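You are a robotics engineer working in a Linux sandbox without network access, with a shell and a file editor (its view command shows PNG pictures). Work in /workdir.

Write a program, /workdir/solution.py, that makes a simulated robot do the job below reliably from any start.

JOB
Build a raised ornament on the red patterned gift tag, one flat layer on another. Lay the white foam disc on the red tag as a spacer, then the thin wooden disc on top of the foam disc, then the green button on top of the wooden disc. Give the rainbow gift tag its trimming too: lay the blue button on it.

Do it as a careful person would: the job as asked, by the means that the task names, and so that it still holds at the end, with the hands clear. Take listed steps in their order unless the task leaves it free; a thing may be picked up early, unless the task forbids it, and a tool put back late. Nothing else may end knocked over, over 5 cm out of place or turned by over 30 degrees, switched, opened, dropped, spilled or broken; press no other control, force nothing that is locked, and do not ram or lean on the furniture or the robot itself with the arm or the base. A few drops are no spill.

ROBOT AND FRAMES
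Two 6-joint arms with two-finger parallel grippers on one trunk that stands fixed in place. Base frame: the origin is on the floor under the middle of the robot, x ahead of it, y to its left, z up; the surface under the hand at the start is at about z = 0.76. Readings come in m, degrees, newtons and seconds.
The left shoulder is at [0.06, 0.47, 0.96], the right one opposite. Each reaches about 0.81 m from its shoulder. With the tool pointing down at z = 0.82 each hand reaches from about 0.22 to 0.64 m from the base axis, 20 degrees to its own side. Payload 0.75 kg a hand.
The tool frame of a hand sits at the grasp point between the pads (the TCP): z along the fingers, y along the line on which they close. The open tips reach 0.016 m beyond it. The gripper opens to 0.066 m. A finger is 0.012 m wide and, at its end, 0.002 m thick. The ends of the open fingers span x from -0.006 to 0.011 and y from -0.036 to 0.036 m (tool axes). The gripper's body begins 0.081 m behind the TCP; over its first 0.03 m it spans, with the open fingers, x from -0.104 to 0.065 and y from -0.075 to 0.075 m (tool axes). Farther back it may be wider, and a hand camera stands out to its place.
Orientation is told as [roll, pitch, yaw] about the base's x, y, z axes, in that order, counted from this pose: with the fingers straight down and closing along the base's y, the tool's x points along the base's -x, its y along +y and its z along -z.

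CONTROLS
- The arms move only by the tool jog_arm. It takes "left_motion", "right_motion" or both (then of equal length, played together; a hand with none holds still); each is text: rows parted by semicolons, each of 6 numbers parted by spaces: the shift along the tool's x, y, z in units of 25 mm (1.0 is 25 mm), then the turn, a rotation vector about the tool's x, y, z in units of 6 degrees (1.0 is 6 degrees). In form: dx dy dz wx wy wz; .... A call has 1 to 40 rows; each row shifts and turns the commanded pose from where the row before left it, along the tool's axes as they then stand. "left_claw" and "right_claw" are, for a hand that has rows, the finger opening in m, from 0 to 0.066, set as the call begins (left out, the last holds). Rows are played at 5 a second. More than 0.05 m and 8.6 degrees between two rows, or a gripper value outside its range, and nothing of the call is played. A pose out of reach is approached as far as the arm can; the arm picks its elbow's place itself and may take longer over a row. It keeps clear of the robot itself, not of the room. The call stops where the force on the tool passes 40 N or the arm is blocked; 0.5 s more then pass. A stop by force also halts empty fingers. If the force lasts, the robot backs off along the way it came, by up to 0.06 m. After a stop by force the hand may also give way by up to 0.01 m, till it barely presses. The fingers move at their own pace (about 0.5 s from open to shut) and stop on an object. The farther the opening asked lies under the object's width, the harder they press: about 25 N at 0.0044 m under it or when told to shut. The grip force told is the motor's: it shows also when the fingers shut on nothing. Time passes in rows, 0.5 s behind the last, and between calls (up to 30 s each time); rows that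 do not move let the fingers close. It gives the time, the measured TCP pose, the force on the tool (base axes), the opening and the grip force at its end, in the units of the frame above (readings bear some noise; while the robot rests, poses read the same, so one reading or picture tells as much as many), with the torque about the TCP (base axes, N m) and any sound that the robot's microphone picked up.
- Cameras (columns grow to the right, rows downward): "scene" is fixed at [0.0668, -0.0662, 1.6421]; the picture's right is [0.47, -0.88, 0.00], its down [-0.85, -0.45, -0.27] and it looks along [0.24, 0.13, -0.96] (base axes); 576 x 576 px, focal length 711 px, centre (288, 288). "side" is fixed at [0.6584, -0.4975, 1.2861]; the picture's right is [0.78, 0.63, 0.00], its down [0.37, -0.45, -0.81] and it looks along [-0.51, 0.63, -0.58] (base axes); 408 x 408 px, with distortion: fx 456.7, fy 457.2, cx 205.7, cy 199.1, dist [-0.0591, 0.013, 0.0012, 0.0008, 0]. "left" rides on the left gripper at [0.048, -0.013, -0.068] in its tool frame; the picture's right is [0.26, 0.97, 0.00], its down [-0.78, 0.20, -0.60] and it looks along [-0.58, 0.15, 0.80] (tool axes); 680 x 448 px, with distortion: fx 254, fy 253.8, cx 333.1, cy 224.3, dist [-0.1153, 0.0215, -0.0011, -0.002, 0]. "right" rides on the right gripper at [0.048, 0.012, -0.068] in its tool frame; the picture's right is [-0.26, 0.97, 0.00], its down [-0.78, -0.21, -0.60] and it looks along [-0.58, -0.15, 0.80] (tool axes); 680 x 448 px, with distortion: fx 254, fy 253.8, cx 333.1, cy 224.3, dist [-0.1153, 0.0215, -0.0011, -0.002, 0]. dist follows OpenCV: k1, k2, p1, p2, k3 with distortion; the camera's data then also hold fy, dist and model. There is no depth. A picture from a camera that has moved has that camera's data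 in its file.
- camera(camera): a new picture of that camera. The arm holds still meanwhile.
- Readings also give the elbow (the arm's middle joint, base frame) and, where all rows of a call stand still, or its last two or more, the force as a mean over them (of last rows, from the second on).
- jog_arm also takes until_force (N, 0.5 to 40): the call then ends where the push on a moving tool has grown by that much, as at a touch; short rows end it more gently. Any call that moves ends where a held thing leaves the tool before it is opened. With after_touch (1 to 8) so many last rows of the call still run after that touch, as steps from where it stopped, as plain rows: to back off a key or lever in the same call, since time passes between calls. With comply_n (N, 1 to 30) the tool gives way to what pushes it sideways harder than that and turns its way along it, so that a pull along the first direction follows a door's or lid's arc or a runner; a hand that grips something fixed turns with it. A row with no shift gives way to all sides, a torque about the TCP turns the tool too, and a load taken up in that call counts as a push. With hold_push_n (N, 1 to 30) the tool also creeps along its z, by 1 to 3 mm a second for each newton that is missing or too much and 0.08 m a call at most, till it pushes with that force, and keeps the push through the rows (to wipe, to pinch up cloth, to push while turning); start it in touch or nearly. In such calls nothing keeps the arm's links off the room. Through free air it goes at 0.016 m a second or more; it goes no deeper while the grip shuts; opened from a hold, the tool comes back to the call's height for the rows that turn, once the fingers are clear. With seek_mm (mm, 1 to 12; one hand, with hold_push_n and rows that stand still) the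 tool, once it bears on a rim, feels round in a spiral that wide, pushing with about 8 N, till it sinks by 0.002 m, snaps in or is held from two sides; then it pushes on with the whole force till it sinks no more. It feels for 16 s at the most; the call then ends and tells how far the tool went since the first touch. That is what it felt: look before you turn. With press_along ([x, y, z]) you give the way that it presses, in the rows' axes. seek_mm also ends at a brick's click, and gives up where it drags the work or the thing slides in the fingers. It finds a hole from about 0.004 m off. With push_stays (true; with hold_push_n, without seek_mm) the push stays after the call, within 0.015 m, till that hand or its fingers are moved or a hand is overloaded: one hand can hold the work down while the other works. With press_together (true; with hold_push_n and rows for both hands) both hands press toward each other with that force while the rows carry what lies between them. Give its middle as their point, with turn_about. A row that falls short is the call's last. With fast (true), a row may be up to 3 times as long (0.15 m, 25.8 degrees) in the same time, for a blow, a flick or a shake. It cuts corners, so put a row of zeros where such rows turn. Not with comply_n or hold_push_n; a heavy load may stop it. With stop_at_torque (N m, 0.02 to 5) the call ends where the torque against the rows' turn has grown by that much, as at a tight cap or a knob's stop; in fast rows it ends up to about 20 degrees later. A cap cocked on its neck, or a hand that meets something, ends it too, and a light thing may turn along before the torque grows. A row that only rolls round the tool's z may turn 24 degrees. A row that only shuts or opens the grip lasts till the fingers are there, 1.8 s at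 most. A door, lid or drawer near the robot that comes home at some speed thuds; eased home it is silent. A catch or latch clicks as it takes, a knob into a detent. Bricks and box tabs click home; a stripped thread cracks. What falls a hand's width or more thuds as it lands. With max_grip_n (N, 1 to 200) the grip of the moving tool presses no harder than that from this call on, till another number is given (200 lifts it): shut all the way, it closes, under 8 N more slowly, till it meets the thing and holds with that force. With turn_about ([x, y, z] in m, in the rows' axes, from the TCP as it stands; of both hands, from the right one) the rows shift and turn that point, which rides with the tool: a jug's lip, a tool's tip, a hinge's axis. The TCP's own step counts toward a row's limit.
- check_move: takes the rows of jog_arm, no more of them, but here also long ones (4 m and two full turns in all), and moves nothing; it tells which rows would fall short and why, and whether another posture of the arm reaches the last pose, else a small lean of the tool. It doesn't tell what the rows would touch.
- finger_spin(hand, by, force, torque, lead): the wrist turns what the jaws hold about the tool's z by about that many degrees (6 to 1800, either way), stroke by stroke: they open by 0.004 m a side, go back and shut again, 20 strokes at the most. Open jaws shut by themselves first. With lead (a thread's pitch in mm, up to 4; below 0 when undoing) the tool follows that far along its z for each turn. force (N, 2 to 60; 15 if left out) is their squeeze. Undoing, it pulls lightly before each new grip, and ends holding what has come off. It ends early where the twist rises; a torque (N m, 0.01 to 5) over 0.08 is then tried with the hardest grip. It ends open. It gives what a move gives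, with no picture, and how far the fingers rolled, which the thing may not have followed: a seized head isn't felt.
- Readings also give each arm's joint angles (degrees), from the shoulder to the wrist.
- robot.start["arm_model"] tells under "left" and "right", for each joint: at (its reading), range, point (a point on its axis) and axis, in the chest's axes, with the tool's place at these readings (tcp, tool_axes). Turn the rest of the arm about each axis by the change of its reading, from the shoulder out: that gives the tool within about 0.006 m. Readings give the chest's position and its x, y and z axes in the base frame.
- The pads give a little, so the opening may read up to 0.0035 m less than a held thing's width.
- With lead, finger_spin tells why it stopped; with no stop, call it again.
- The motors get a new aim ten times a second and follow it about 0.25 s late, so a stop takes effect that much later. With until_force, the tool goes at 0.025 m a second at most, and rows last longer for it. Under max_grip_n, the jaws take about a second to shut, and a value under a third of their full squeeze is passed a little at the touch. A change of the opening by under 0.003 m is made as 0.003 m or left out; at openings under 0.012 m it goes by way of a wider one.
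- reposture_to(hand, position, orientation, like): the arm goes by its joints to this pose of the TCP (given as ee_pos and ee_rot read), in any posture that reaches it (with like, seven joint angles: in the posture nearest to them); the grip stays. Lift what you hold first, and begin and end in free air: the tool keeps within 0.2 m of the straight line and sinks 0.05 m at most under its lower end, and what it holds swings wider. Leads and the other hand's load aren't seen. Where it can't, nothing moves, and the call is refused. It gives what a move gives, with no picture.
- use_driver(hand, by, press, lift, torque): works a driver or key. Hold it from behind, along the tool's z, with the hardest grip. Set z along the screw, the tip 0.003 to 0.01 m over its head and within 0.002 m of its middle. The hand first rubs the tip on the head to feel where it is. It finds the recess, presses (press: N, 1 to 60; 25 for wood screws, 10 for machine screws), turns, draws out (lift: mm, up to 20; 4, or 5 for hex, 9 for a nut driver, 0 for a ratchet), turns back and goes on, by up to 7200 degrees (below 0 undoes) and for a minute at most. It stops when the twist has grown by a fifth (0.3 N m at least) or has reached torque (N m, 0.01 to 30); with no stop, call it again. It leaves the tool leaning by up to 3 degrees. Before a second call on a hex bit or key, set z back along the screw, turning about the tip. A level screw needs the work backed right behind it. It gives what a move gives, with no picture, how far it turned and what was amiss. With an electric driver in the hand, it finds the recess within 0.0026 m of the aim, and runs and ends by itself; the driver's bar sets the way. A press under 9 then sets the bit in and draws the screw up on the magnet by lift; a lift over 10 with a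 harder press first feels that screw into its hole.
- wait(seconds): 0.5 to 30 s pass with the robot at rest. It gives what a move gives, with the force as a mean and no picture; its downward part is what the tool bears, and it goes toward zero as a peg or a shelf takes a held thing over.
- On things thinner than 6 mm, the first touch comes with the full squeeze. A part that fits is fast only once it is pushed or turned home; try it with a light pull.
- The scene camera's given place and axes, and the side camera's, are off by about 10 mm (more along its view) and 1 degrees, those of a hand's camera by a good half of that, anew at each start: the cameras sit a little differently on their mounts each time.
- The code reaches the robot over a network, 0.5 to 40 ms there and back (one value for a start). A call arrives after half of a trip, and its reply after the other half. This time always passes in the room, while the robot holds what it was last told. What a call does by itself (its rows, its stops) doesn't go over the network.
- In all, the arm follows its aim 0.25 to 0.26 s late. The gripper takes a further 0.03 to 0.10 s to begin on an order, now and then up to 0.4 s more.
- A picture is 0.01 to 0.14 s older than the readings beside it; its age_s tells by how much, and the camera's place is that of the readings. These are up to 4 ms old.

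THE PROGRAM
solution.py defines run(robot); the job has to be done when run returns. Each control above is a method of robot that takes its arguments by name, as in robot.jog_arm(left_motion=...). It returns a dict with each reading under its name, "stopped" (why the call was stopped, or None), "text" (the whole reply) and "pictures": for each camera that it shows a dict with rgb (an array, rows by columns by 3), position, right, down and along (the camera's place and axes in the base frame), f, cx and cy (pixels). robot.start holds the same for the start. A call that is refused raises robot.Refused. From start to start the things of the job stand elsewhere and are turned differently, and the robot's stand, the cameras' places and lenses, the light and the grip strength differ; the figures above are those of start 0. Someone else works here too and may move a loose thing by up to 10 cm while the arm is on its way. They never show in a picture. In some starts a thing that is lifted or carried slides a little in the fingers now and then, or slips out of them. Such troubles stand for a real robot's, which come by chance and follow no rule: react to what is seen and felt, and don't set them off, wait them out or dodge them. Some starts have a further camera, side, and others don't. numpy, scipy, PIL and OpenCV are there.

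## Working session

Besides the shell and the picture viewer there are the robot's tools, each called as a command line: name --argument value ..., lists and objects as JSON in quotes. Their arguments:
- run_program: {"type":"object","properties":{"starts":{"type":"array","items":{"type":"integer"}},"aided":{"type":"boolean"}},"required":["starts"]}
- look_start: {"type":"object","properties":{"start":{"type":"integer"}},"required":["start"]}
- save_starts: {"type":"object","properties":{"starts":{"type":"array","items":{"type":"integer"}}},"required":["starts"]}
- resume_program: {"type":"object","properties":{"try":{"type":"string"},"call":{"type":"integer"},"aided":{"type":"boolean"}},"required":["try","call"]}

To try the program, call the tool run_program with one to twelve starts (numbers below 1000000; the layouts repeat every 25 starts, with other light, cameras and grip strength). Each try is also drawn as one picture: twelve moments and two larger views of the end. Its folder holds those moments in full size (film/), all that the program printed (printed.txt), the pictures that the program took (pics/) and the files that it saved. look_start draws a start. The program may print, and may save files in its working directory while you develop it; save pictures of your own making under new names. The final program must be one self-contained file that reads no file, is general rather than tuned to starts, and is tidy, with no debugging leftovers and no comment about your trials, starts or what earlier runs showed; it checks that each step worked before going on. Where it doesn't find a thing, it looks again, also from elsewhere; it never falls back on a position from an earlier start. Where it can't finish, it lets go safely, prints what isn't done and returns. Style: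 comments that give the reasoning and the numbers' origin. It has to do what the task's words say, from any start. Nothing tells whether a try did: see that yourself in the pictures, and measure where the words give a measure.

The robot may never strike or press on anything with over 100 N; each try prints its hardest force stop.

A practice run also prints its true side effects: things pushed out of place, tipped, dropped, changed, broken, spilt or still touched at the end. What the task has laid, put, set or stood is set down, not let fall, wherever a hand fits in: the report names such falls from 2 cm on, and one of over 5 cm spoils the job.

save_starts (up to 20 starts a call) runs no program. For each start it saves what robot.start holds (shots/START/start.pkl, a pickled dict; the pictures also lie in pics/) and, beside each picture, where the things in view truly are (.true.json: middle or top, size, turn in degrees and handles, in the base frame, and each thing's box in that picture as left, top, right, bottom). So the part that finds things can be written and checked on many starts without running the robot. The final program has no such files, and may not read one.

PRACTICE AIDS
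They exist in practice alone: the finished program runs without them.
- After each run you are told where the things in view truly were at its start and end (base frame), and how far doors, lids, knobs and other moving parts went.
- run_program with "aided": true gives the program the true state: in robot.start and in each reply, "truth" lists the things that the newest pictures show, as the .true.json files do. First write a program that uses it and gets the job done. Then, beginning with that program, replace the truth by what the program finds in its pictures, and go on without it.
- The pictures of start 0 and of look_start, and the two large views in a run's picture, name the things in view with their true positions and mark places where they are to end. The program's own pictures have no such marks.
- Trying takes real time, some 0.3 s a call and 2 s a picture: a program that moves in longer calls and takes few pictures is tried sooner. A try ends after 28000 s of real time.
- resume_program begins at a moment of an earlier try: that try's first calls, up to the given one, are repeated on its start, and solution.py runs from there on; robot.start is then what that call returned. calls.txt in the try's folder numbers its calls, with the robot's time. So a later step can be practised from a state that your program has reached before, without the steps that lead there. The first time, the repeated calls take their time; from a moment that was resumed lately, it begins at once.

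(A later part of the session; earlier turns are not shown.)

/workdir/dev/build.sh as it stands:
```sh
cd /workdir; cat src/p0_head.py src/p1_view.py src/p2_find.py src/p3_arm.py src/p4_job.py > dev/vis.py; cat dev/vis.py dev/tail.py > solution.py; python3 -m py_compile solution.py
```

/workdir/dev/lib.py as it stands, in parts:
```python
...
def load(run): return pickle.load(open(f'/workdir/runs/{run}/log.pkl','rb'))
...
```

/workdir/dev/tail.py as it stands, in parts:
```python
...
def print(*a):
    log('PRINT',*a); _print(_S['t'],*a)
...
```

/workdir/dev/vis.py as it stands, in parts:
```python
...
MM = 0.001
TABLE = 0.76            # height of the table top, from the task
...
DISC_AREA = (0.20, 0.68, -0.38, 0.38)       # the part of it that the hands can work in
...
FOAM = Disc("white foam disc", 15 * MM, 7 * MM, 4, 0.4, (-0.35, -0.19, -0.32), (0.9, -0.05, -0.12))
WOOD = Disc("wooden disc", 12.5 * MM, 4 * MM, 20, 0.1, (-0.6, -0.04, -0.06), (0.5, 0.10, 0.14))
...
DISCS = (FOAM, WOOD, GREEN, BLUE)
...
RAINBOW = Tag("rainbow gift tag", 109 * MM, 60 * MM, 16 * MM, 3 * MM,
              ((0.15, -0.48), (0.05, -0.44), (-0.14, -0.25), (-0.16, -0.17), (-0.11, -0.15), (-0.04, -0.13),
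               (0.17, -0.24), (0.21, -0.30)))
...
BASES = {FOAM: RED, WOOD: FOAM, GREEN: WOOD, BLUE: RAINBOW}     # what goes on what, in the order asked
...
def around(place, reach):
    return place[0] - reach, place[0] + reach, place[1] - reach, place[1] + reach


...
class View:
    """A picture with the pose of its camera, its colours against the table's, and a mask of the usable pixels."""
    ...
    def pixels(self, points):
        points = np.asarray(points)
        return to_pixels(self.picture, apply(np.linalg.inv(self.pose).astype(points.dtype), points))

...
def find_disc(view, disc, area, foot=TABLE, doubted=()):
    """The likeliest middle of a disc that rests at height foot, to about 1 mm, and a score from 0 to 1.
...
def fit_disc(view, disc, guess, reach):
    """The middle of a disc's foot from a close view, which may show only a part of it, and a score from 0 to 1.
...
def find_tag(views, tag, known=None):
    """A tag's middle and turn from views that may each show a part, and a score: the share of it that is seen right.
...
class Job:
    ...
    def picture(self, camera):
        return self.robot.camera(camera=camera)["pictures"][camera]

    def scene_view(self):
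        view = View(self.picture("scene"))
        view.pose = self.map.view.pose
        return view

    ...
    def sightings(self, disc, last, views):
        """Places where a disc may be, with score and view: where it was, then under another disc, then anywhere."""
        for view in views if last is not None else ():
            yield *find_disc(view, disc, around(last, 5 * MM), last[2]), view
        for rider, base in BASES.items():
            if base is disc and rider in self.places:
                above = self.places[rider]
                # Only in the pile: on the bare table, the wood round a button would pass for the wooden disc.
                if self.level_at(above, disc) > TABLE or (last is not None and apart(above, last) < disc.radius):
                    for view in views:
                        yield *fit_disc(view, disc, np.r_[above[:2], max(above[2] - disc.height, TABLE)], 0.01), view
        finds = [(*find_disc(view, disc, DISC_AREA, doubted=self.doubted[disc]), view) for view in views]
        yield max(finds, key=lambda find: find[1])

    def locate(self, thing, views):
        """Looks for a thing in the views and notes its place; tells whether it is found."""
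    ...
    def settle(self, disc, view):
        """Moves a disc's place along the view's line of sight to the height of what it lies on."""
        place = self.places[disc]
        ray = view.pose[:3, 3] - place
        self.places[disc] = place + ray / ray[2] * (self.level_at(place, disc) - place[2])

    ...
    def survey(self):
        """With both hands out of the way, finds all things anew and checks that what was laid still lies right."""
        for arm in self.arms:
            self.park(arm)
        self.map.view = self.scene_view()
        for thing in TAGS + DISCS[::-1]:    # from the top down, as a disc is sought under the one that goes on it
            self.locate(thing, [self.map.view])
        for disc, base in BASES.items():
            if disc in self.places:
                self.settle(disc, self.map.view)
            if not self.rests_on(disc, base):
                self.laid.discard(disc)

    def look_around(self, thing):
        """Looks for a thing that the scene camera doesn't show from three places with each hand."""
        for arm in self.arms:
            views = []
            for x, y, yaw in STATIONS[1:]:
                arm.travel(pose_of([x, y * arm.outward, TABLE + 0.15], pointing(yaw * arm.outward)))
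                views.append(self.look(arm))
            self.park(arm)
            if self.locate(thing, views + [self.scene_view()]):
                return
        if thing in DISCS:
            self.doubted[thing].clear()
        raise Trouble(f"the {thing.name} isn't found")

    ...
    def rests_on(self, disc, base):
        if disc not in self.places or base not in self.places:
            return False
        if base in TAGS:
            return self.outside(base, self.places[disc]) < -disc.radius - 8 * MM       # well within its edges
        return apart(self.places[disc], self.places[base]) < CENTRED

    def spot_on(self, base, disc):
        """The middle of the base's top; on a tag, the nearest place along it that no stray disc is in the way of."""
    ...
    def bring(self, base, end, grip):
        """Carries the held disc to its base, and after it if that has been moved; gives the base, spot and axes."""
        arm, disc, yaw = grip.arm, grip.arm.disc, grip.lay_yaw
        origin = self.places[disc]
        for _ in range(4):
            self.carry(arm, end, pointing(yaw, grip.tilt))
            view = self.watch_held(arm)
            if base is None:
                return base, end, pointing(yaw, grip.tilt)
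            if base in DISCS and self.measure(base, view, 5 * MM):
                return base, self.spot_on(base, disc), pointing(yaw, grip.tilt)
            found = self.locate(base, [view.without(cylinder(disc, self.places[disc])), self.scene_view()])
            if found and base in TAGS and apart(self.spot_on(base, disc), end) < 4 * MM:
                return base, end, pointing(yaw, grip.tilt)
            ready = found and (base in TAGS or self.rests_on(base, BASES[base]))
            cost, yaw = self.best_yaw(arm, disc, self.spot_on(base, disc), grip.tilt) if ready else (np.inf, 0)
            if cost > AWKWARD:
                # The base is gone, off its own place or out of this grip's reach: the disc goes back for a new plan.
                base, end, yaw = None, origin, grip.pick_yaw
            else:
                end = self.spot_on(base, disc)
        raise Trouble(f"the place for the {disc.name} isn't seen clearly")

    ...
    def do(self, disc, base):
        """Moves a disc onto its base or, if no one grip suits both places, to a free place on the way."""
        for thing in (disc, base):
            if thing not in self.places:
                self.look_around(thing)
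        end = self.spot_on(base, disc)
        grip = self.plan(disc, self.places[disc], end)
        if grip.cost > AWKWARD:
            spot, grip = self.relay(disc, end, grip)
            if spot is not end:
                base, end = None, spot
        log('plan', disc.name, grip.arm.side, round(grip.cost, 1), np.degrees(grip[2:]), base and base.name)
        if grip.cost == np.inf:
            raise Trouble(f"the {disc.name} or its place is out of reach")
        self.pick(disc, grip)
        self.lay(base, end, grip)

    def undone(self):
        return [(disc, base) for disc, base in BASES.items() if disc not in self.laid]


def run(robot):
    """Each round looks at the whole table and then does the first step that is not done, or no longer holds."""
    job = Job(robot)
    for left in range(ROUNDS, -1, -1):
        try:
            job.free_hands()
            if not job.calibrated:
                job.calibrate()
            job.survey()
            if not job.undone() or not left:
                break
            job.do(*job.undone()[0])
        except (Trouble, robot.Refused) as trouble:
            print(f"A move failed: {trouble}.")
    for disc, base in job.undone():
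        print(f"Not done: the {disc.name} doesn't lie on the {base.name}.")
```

```bash
cd /workdir; cat dev/lib.py | head -40; cat runs/019_start950/pics/129_scene.json | head -30; ls runs/019_start1152/pics | grep png | tr '\n' ' '; cat > dev/m2.py <<'E'
import sys,json,glob,numpy as np,cv2
sys.path.insert(0,'dev')
from vis import *
np.set_printoptions(precision=4,suppress=True)
def pic(f):
    p=json.load(open(f[:-4]+'.json'));p['rgb']=cv2.imread(f)[...,::-1].copy();return p
if __name__=='__main__':
  tiles=[]
  for f in sorted(glob.glob('runs/019_start950/pics/*_scene.png'))[3:16]:
    v=View(pic(f))
    w,s=find_disc(v,WOOD,(0.25,0.35,-0.13,-0.03),TABLE+0.0074)
    print(f[-13:],'wood',w,round(s,2),end=' ')
    if w is not None:
        g=np.r_[w[:2],TABLE+0.0004]
        print('foam@',find_disc(v,FOAM,around(g,0.005),g[2]),'fit',fit_disc(v,FOAM,g,0.01),end=' ')
        c=v.pixels(w+0.0).astype(int);im=v.picture['rgb'][c[1]-22:c[1]+22,c[0]-22:c[0]+22]
        tiles.append(cv2.resize(im,None,fx=6,fy=6,interpolation=cv2.INTER_NEAREST))
    print('any',find_disc(v,FOAM,DISC_AREA))
  cv2.imwrite('dev/m2.png',np.hstack(tiles[:4])[...,::-1])
E
python3 dev/m2.py
```

```text
import pickle,cv2,numpy as np,json,glob
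from scipy.spatial.transform import Rotation as Rot
from scipy.optimize import least_squares
from scipy import ndimage as ndi
R0=np.diag([-1.,1,-1])
np.set_printoptions(precision=4,suppress=True,linewidth=170)
def T_of(p,R):
    T=np.eye(4);T[:3,:3]=R;T[:3,3]=p;return T
def tool(r,h):
    return T_of(r[h+'_ee_pos'], Rot.from_euler('xyz',r[h+'_ee_rot'],degrees=True).as_matrix()@R0)
def camT(p):
    R=np.array([p['right'],p['down'],p['along']]).T
    u,_,v=np.linalg.svd(R)
    return T_of(p['position'],u@v)
def inv(T): return np.linalg.inv(T)
def expT(x): return T_of(x[:3],Rot.from_rotvec(x[3:6]).as_matrix())
def logT(T): return np.r_[T[:3,3],Rot.from_matrix(T[:3,:3]).as_rotvec()]
def show6(x): return np.r_[x[:3]*1000,np.degrees(x[3:6])].round(2)
def xf(T,P): return np.asarray(P)@T[:3,:3].T+T[:3,3]
def proj(p,Pc):
    Pc=np.asarray(Pc,float); z=np.maximum(Pc[...,2],1e-4)
    x=Pc[...,0]/z;y=Pc[...,1]/z
    k1,k2,p1,p2,k3=p.get('dist',np.zeros(5))
    r2=x*x+y*y; d=1+r2*(k1+r2*(k2+r2*k3))
    xd=x*d+2*p1*x*y+p2*(r2+2*x*x); yd=y*d+p1*(r2+2*y*y)+2*p2*x*y
    return np.stack([p['f']*xd+p['cx']-OFF,p.get('fy',p['f'])*yd+p['cy']-OFF],-1)
OFF=0.5
def rays(p,uv):
    uv=np.asarray(uv,float)
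    xd=(uv[...,0]+OFF-p['cx'])/p['f'];yd=(uv[...,1]+OFF-p['cy'])/p.get('fy',p['f'])
    k1,k2,p1,p2,k3=p.get('dist',np.zeros(5))
    x,y=xd.copy(),yd.copy()
    for _ in range(25):
        r2=x*x+y*y; d=1+r2*(k1+r2*(k2+r2*k3))
        x=(xd-2*p1*x*y-p2*(r2+2*x*x))/d; y=(yd-p1*(r2+2*y*y)-2*p2*x*y)/d
    return np.stack([x,y,np.ones_like(x)],-1)
def onplane(p,T,uv,z=0.76):
    d=rays(p,uv)@T[:3,:3].T
    return T[:3,3]+d*((z-T[2,3])/d[...,2])[...,None]
def load(run): return pickle.load(open(f'/workdir/runs/{run}/log.pkl','rb'))
{"position": [0.3722, 0.2191, 1.6642], "right": [-0.893, 0.4501, 0.0], "down": [0.4284, 0.85, -0.3066], "along": [-0.138, -0.2738, -0.9518], "f": 653.6, "cx": 288.0, "cy": 288.0, "age_s": 0.11}000_left.png 000_right.png 000_scene.png 000_side.png 004_scene.png 006_left.png 009_left.png 011_left.png 017_right.png 019_right.png 021_right.png 025_scene.png 029_right.png 034_right.png 047_right.png 048_scene.png 062_right.png 066_scene.png 070_left.png 073_left.png 090_left.png 099_left.png 102_left.png 106_scene.png 108_left.png 111_left.png 113_left.png 116_scene.png 119_left.png 123_scene.png 125_left.png 128_left.png 130_left.png 133_scene.png 136_left.png 141_scene.png 144_left.png 148_left.png 163_left.png 164_scene.png 179_left.png 183_scene.png 186_left.png 189_left.png 198_scene.png 201_left.png 204_left.png 214_left.png 219_left.png 222_left.png 226_scene.png 229_right.png 233_right.png 246_right.png 252_right.png 255_right.png 260_scene.png 263_left.png 266_left.png 281_left.png 282_scene.png 296_left.png 300_scene.png 056_scene.png wood [ 0.332  -0.035   0.7674] 0.44 foam@ (None, 0.0) fit (array([ 0.3235, -0.0363,  0.7604]), 0.07777355796697628) any (array([ 0.674, -0.011,  0.76 ]), 0.32759350538253784)
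085_scene.png wood [ 0.331  -0.034   0.7674] 0.19 foam@ (None, 0.0) fit (array([ 0.322 , -0.044 ,  0.7604]), 0.05669583926499869) any (array([ 0.293, -0.068,  0.76 ]), 0.9771064519882202)
129_scene.png wood [ 0.294  -0.069   0.7674] 0.97 foam@ (None, 0.0) fit (array([ 0.2937, -0.0687,  0.7604]), 0.3596793609580645) any (array([0.334, 0.202, 0.76 ]), 0.2660216987133026)
139_scene.png wood [ 0.294  -0.069   0.7674] 0.97 foam@ (None, 0.0) fit (array([ 0.2937, -0.0685,  0.7604]), 0.35575476676492385) any (array([0.334, 0.202, 0.76 ]), 0.2703046202659607)
146_scene.png wood [ 0.294  -0.069   0.7674] 0.91 foam@ (None, 0.0) fit (array([ 0.2937, -0.0682,  0.7604]), 0.3506885280585671) any (array([0.331, 0.2  , 0.76 ]), 0.2711052894592285)
155_scene.png wood [ 0.294  -0.069   0.7674] 0.97 foam@ (None, 0.0) fit (array([ 0.2932, -0.0687,  0.7604]), 0.3298645369761575) any (array([0.334, 0.202, 0.76 ]), 0.27413907647132874)
162_scene.png wood [ 0.294  -0.069   0.7674] 0.94 foam@ (None, 0.0) fit (array([ 0.2937, -0.0682,  0.7604]), 0.3683793728697253) any (array([0.334, 0.202, 0.76 ]), 0.27408623695373535)
171_scene.png wood [ 0.294  -0.069   0.7674] 0.97 foam@ (None, 0.0) fit (array([ 0.2935, -0.0682,  0.7604]), 0.3759680836405009) any (array([ 0.674, -0.012,  0.76 ]), 0.30561572313308716)
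177_scene.png wood [ 0.294  -0.069   0.7674] 0.97 foam@ (None, 0.0) fit (array([ 0.2935, -0.0685,  0.7604]), 0.34244789768813927) any (array([0.334, 0.202, 0.76 ]), 0.2710453271865845)
186_scene.png wood [ 0.294  -0.069   0.7674] 0.91 foam@ (None, 0.0) fit (array([ 0.2937, -0.0687,  0.7604]), 0.3785978540249791) any (array([0.331, 0.2  , 0.76 ]), 0.2685372531414032)
192_scene.png wood [ 0.294  -0.069   0.7674] 0.94 foam@ (None, 0.0) fit (array([ 0.2935, -0.068 ,  0.7604]), 0.3478706979739861) any (array([0.334, 0.202, 0.76 ]), 0.2658226788043976)
201_scene.png wood [ 0.294  -0.069   0.7674] 0.97 foam@ (None, 0.0) fit (array([ 0.2935, -0.0685,  0.7604]), 0.3619193463426775) any (array([0.334, 0.202, 0.76 ]), 0.2632262408733368)
208_scene.png wood [ 0.294  -0.069   0.7674] 0.94 foam@ (None, 0.0) fit (array([ 0.2937, -0.0687,  0.7604]), 0.3586891280445264) any (array([0.334, 0.202, 0.76 ]), 0.2707195580005646)
```

View /workdir/dev/m2.png

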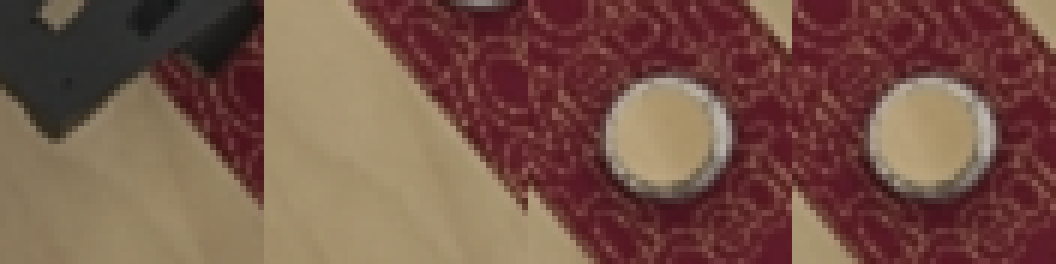

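```bash
cd /workdir; cat > dev/m3.py <<'E'
import sys;sys.path.insert(0,'dev')
from m2 import *
tiles=[]
for f in [f'runs/019_start1152/pics/{n}_scene.png' for n in ('066','106','116','123','133','141','164','183','198','226','260','300')]:
    v=View(pic(f))
    w,s=find_disc(v,WOOD,(0.33,0.43,-0.03,0.08),TABLE+0.0074)
    print(f[-13:],'wood',w,round(s,2),end=' ')
    if w is not None:
        g=np.r_[w[:2],TABLE+0.0004]
        print('fit',fit_disc(v,FOAM,g,0.01),end=' ')
    print('any',find_disc(v,FOAM,DISC_AREA),find_tag([v],RAINBOW)[0])
    tiles.append(cv2.resize(v.picture['rgb'][100:500,100:500],None,fx=0.8,fy=0.8,interpolation=cv2.INTER_AREA))
cv2.imwrite('dev/m3.png',np.vstack([np.hstack(tiles[i:i+4]) for i in (0,4,8)])[...,::-1])
E
python3 dev/m3.py
```

```text
066_scene.png wood [0.396  0.076  0.7674] 0.19 fit (array([0.3972, 0.0672, 0.7604]), 0.05563669205152754) any (array([0.386, 0.005, 0.76 ]), 0.9780818223953247) [0.332 0.126 0.76 ]
106_scene.png wood [0.388  0.006  0.7674] 0.87 fit (array([0.3863, 0.0053, 0.7604]), 0.3748506151325509) any (array([0.314, 0.13 , 0.76 ]), 0.226680725812912) [0.332 0.126 0.76 ]
116_scene.png wood [0.388  0.006  0.7674] 0.87 fit (array([0.386 , 0.0053, 0.7604]), 0.3269072585491953) any (array([0.314, 0.13 , 0.76 ]), 0.22921793162822723) [0.332 0.126 0.76 ]
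123_scene.png wood [0.388  0.006  0.7674] 0.88 fit (array([0.386 , 0.005 , 0.7604]), 0.35191338887135176) any (array([0.315, 0.13 , 0.76 ]), 0.2487362176179886) [0.332 0.126 0.76 ]
133_scene.png wood [0.388  0.006  0.7674] 0.87 fit (array([0.3863, 0.005 , 0.7604]), 0.40010752182210324) any (array([0.315, 0.13 , 0.76 ]), 0.2097005695104599) [0.332 0.126 0.76 ]
141_scene.png wood [0.388  0.006  0.7674] 0.87 fit (array([0.3863, 0.0053, 0.7604]), 0.4285278687484709) any (array([0.314, 0.13 , 0.76 ]), 0.22600755095481873) [0.332 0.126 0.76 ]
164_scene.png wood [0.418  0.057  0.7674] 0.31 fit (array([0.4105, 0.0565, 0.7604]), 0.07260190119529518) any (array([0.316, 0.13 , 0.76 ]), 0.22169971466064453) [0.332 0.126 0.76 ]
183_scene.png wood [0.386  0.004  0.7674] 0.86 fit (array([0.388 , 0.0028, 0.7604]), 0.6565489867132167) any (array([0.314, 0.13 , 0.76 ]), 0.22766739130020142) [0.332 0.126 0.76 ]
198_scene.png wood [ 0.379  -0.002   0.7674] 0.89 fit (array([ 0.3838, -0.    ,  0.7604]), 0.5640675354155682) any (array([0.314, 0.13 , 0.76 ]), 0.22321224212646484) [0.332 0.126 0.76 ]
226_scene.png wood [ 0.384  -0.002   0.7674] 0.85 fit (array([0.3835, 0.0002, 0.7604]), 0.6235608050677207) any (array([0.314, 0.13 , 0.76 ]), 0.22674012184143066) [0.332 0.126 0.76 ]
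260_scene.png wood [0.396  0.076  0.7674] 0.2 fit (array([0.3975, 0.0667, 0.7604]), 0.05597177347050795) any (array([0.315, 0.13 , 0.76 ]), 0.20869149267673492) [0.332 0.126 0.76 ]
300_scene.png wood [0.396  0.076  0.7674] 0.2 fit (array([0.3985, 0.0662, 0.7604]), 0.0571762698012149) any (array([0.34 , 0.147, 0.76 ]), 0.2828221917152405) [0.332 0.126 0.76 ]
```

View /workdir/dev/m3.png

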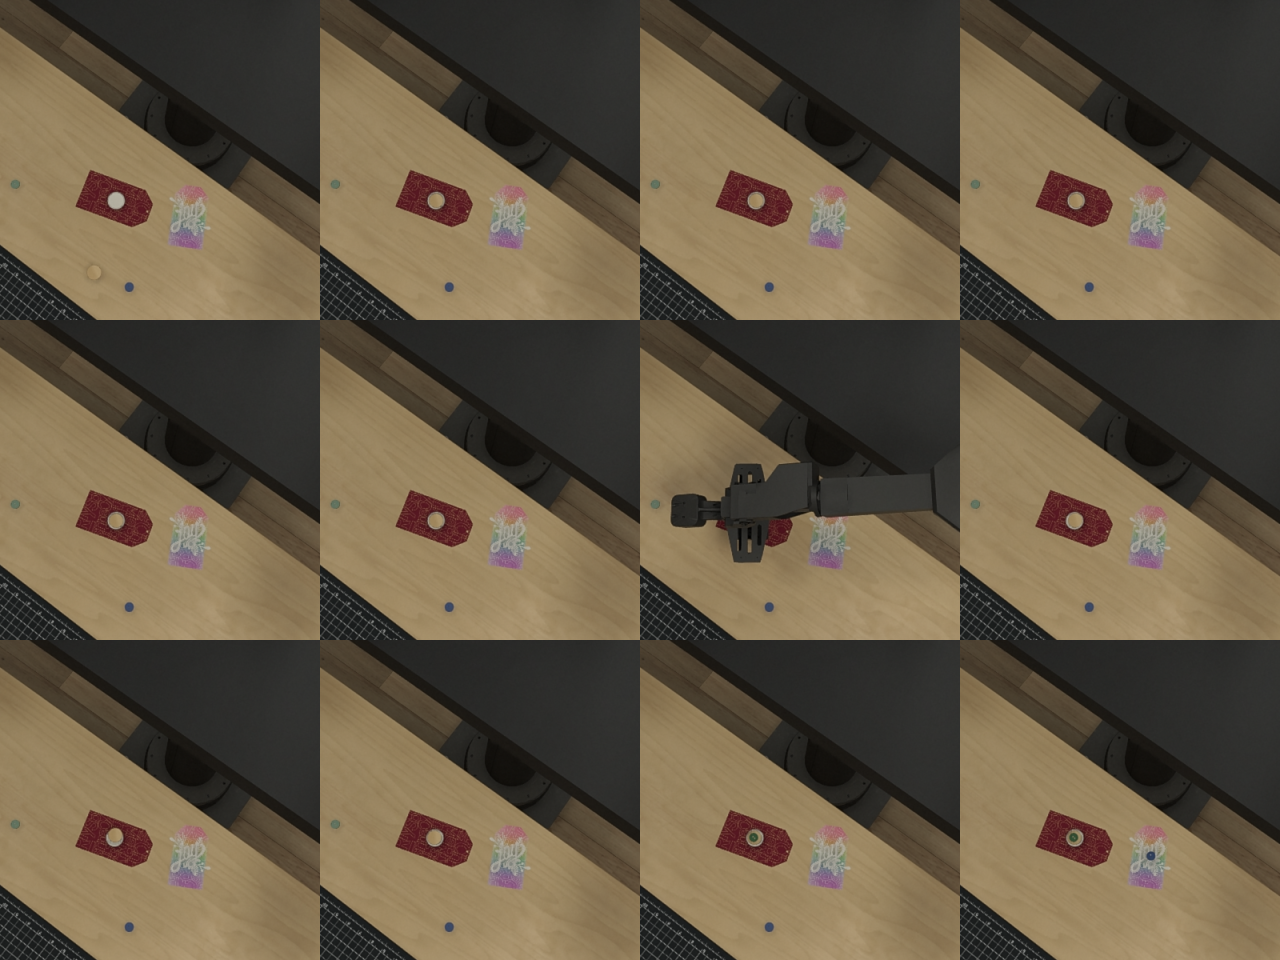

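```bash
cd /workdir; python3 - <<'E'
import cv2,numpy as np,json
fs=['019_start950/pics/131_left','019_start950/pics/136_left','019_start950/pics/142_right','019_start950/pics/306_right','019_start1152/pics/119_left','019_start1152/pics/136_left']
for f in fs: print(f,json.load(open('runs/'+f+'.json'))['position'])
I=[cv2.resize(cv2.imread('runs/'+f+'.png'),None,fx=.7,fy=.7,interpolation=cv2.INTER_AREA) for f in fs]
cv2.imwrite('dev/m4.png',np.vstack([np.hstack(I[:3]),np.hstack(I[3:])]))
E
```

```text
019_start950/pics/131_left [0.225, 0.3312, 0.9813]
019_start950/pics/136_left [0.2791, 0.0935, 0.9785]
019_start950/pics/142_right [0.2676, -0.1155, 0.8842]
019_start950/pics/306_right [0.2669, -0.1143, 0.8844]
019_start1152/pics/119_left [0.3487, 0.0565, 0.8854]
019_start1152/pics/136_left [0.3477, 0.0571, 0.8844]
```

View /workdir/dev/m4.png

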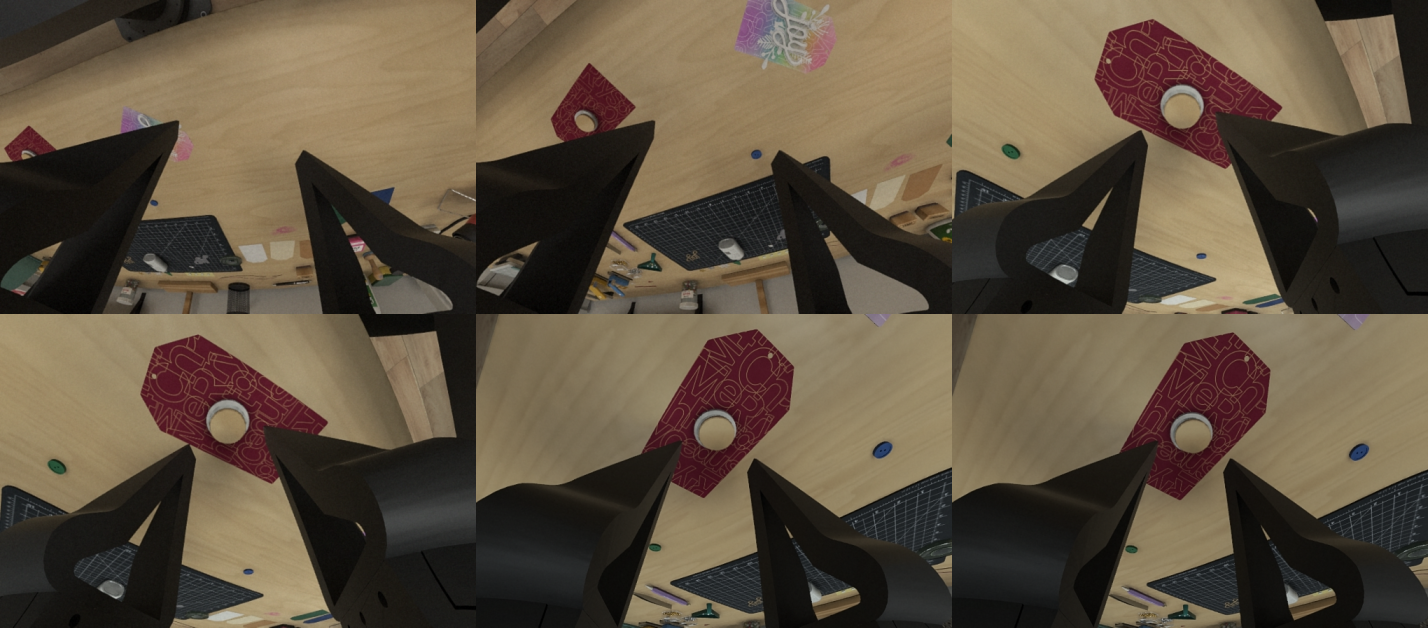

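```bash
cd /workdir; python3 - <<'E'
def sub(f,a,b,n=1):
    s=open(f).read(); assert s.count(a)==n,(f,a,s.count(a)); open(f,'w').write(s.replace(a,b))
f='src/p4_job.py'
sub(f,'''        """Places where a disc may be, with score and view: where it was, then under another disc, then anywhere."""
        for view in views if last is not None else ():
            yield *find_disc(view, disc, around(last, 5 * MM), last[2]), view
        for rider, base in BASES.items():
''','''        """Places where a disc may be, with score and view: where it was, then the best one anywhere, under the disc
        that goes on it too."""
        for view in views if last is not None else ():
            yield *find_disc(view, disc, around(last, 5 * MM), last[2]), view
        finds = [(*find_disc(view, disc, DISC_AREA, doubted=self.doubted[disc]), view) for view in views]
        for rider, base in BASES.items():
''')
sub(f,'''                        yield *fit_disc(view, disc, np.r_[above[:2], max(above[2] - disc.height, TABLE)], 0.01), view
        finds = [(*find_disc(view, disc, DISC_AREA, doubted=self.doubted[disc]), view) for view in views]
''','''                        place, score = fit_disc(view, disc, np.r_[above[:2], max(above[2] - disc.height, TABLE)], 0.01)
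                        # From afar, the foam's rim round the wood is only two pixels wide and scores half as much;
                        # a disc that was seen from close by to lie on it makes up for that.
                        finds.append((place, score + 0.3 * (rider in self.laid), view))
''')
sub(f,'''            self.locate(thing, [self.map.view])
        for disc, base in BASES.items():
            if disc in self.places:
                self.settle(disc, self.map.view)
            if not self.rests_on(disc, base):
                self.laid.discard(disc)
''','''            self.locate(thing, [self.map.view])
        self.restack()

    def restack(self):
        """Puts the discs at the heights of what is now known to be under them; one seen off its base isn't laid."""
        for disc, base in BASES.items():
            if disc in self.places:
                self.settle(disc, self.map.view)
                if base in self.places and not self.rests_on(disc, base):
                    self.laid.discard(disc)
''')
sub(f,'''            if self.locate(thing, views + [self.scene_view()]):
                return
''','''            if self.locate(thing, views + [self.scene_view()]):
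                self.restack()
                return
''')
sub(f,'''        for thing in (disc, base):
            if thing not in self.places:
                self.look_around(thing)
        end = self.spot_on(base, disc)
''','''        end = self.spot_on(base, disc)
''')
sub(f,'''    def undone(self):
        return [(disc, base) for disc, base in BASES.items() if disc not in self.laid]
''','''    def next_step(self):
        """The first disc that isn't laid, with its base, or None; what is missing up to there is looked for."""
        for disc, base in BASES.items():
            for thing in (disc, base):
                if thing not in self.places:
                    self.look_around(thing)
            if disc not in self.laid:
                return disc, base
        return None
''')
sub(f,'''            if not job.undone() or not left:
                break
            job.do(*job.undone()[0])
''','''            step = job.next_step()
            if step is None or not left:
                break
            job.do(*step)
''')
sub(f,'''    for disc, base in job.undone():
        print(f"Not done: the {disc.name} doesn't lie on the {base.name}.")
''','''    for disc, base in BASES.items():
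        if not (disc in job.laid and job.rests_on(disc, base)):
            print(f"Not done: the {disc.name} isn't seen to be laid on the {base.name}.")
''')
E
sh dev/build.sh; cat > dev/m5.py <<'E'
import sys;sys.path.insert(0,'dev')
from m2 import *
import vis
vis.log=lambda *a:None
class M: pass
for run,first,ns in (('019_start950','085',('129','139','155','177')),('019_start1152','066',('106','116','123','198','260','300'))):
  for laid in ({FOAM,WOOD},{FOAM}):
    j=Job.__new__(Job);j.arms=[];j.places={};j.turns={};j.laid=set();j.doubted={d:[] for d in DISCS};j.map=M()
    j.scene_view=lambda:View(pic(f'runs/{run}/pics/{first}_scene.png'));j.survey()
    j.laid=set(laid);j.places[WOOD]=j.places[FOAM]+[0.001,0,0.007]
    for n in ns:
        j.scene_view=lambda:View(pic(f'runs/{run}/pics/{n}_scene.png'));j.survey()
        print(run,n,[d.name[:5] for d in j.laid],{d.name[:5]:j.places[d].round(4) for d in DISCS[:3] if d in j.places})
E
python3 dev/m5.py
```

```text
019_start950 129 ['white', 'woode'] {'white': array([ 0.293 , -0.0679,  0.7604]), 'woode': array([ 0.294 , -0.0679,  0.7674]), 'green': array([ 0.434, -0.159,  0.76 ])}
019_start950 139 ['white', 'woode'] {'white': array([ 0.293 , -0.0679,  0.7604]), 'woode': array([ 0.294 , -0.0679,  0.7674]), 'green': array([ 0.434, -0.159,  0.76 ])}
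019_start950 155 ['white', 'woode'] {'white': array([ 0.293 , -0.0679,  0.7604]), 'woode': array([ 0.294 , -0.0679,  0.7674]), 'green': array([ 0.434, -0.159,  0.76 ])}
019_start950 177 ['white', 'woode'] {'white': array([ 0.293 , -0.0679,  0.7604]), 'woode': array([ 0.294 , -0.0679,  0.7674]), 'green': array([ 0.434, -0.159,  0.76 ])}
019_start950 129 ['white'] {'woode': array([ 0.2934, -0.0701,  0.7604]), 'green': array([ 0.434, -0.159,  0.76 ])}
019_start950 139 ['white'] {'woode': array([ 0.2934, -0.0701,  0.7604]), 'green': array([ 0.434, -0.159,  0.76 ])}
019_start950 155 ['white'] {'woode': array([ 0.2934, -0.0701,  0.7604]), 'green': array([ 0.434, -0.159,  0.76 ])}
019_start950 177 ['white'] {'woode': array([ 0.2934, -0.0701,  0.7604]), 'green': array([ 0.434, -0.159,  0.76 ])}
019_start1152 106 ['white', 'woode'] {'white': array([0.386 , 0.0051, 0.7604]), 'woode': array([0.387 , 0.0051, 0.7674]), 'green': array([ 0.468, -0.16 ,  0.76 ])}
019_start1152 116 ['white', 'woode'] {'white': array([0.386 , 0.0051, 0.7604]), 'woode': array([0.387 , 0.0051, 0.7674]), 'green': array([ 0.468, -0.16 ,  0.76 ])}
019_start1152 123 ['white', 'woode'] {'white': array([0.386 , 0.0051, 0.7604]), 'woode': array([0.387 , 0.0051, 0.7674]), 'green': array([ 0.468, -0.16 ,  0.76 ])}
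019_start1152 198 ['white', 'woode'] {'white': array([0.3838, 0.0001, 0.7604]), 'woode': array([0.382 , 0.0001, 0.7674]), 'green': array([ 0.468, -0.16 ,  0.76 ])}
019_start1152 260 ['white', 'woode'] {'white': array([0.3838, 0.0001, 0.7604]), 'woode': array([0.382 , 0.0001, 0.7674]), 'green': array([ 0.3848, -0.0014,  0.7714])}
019_start1152 300 ['white', 'woode'] {'white': array([0.3838, 0.0001, 0.7604]), 'woode': array([0.382 , 0.0001, 0.7674]), 'green': array([ 0.3848, -0.0014,  0.7714])}
019_start1152 106 ['white'] {'white': array([0.386 , 0.0051, 0.7604]), 'woode': array([0.387 , 0.0051, 0.7674]), 'green': array([ 0.468, -0.16 ,  0.76 ])}
019_start1152 116 ['white'] {'woode': array([0.3866, 0.0041, 0.7604]), 'green': array([ 0.468, -0.16 ,  0.76 ])}
019_start1152 123 ['white'] {'woode': array([0.3866, 0.0041, 0.7604]), 'green': array([ 0.468, -0.16 ,  0.76 ])}
019_start1152 198 ['white'] {'white': array([ 0.3838, -0.0001,  0.7604]), 'woode': array([0.3821, 0.0001, 0.7674]), 'green': array([ 0.468, -0.16 ,  0.76 ])}
019_start1152 260 ['white'] {'white': array([ 0.3838, -0.0001,  0.7604]), 'woode': array([0.3821, 0.0001, 0.7674]), 'green': array([ 0.3848, -0.0014,  0.7714])}
019_start1152 300 ['white'] {'white': array([ 0.3838, -0.0001,  0.7604]), 'woode': array([0.3821, 0.0001, 0.7674]), 'green': array([ 0.3848, -0.0014,  0.7714])}
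```

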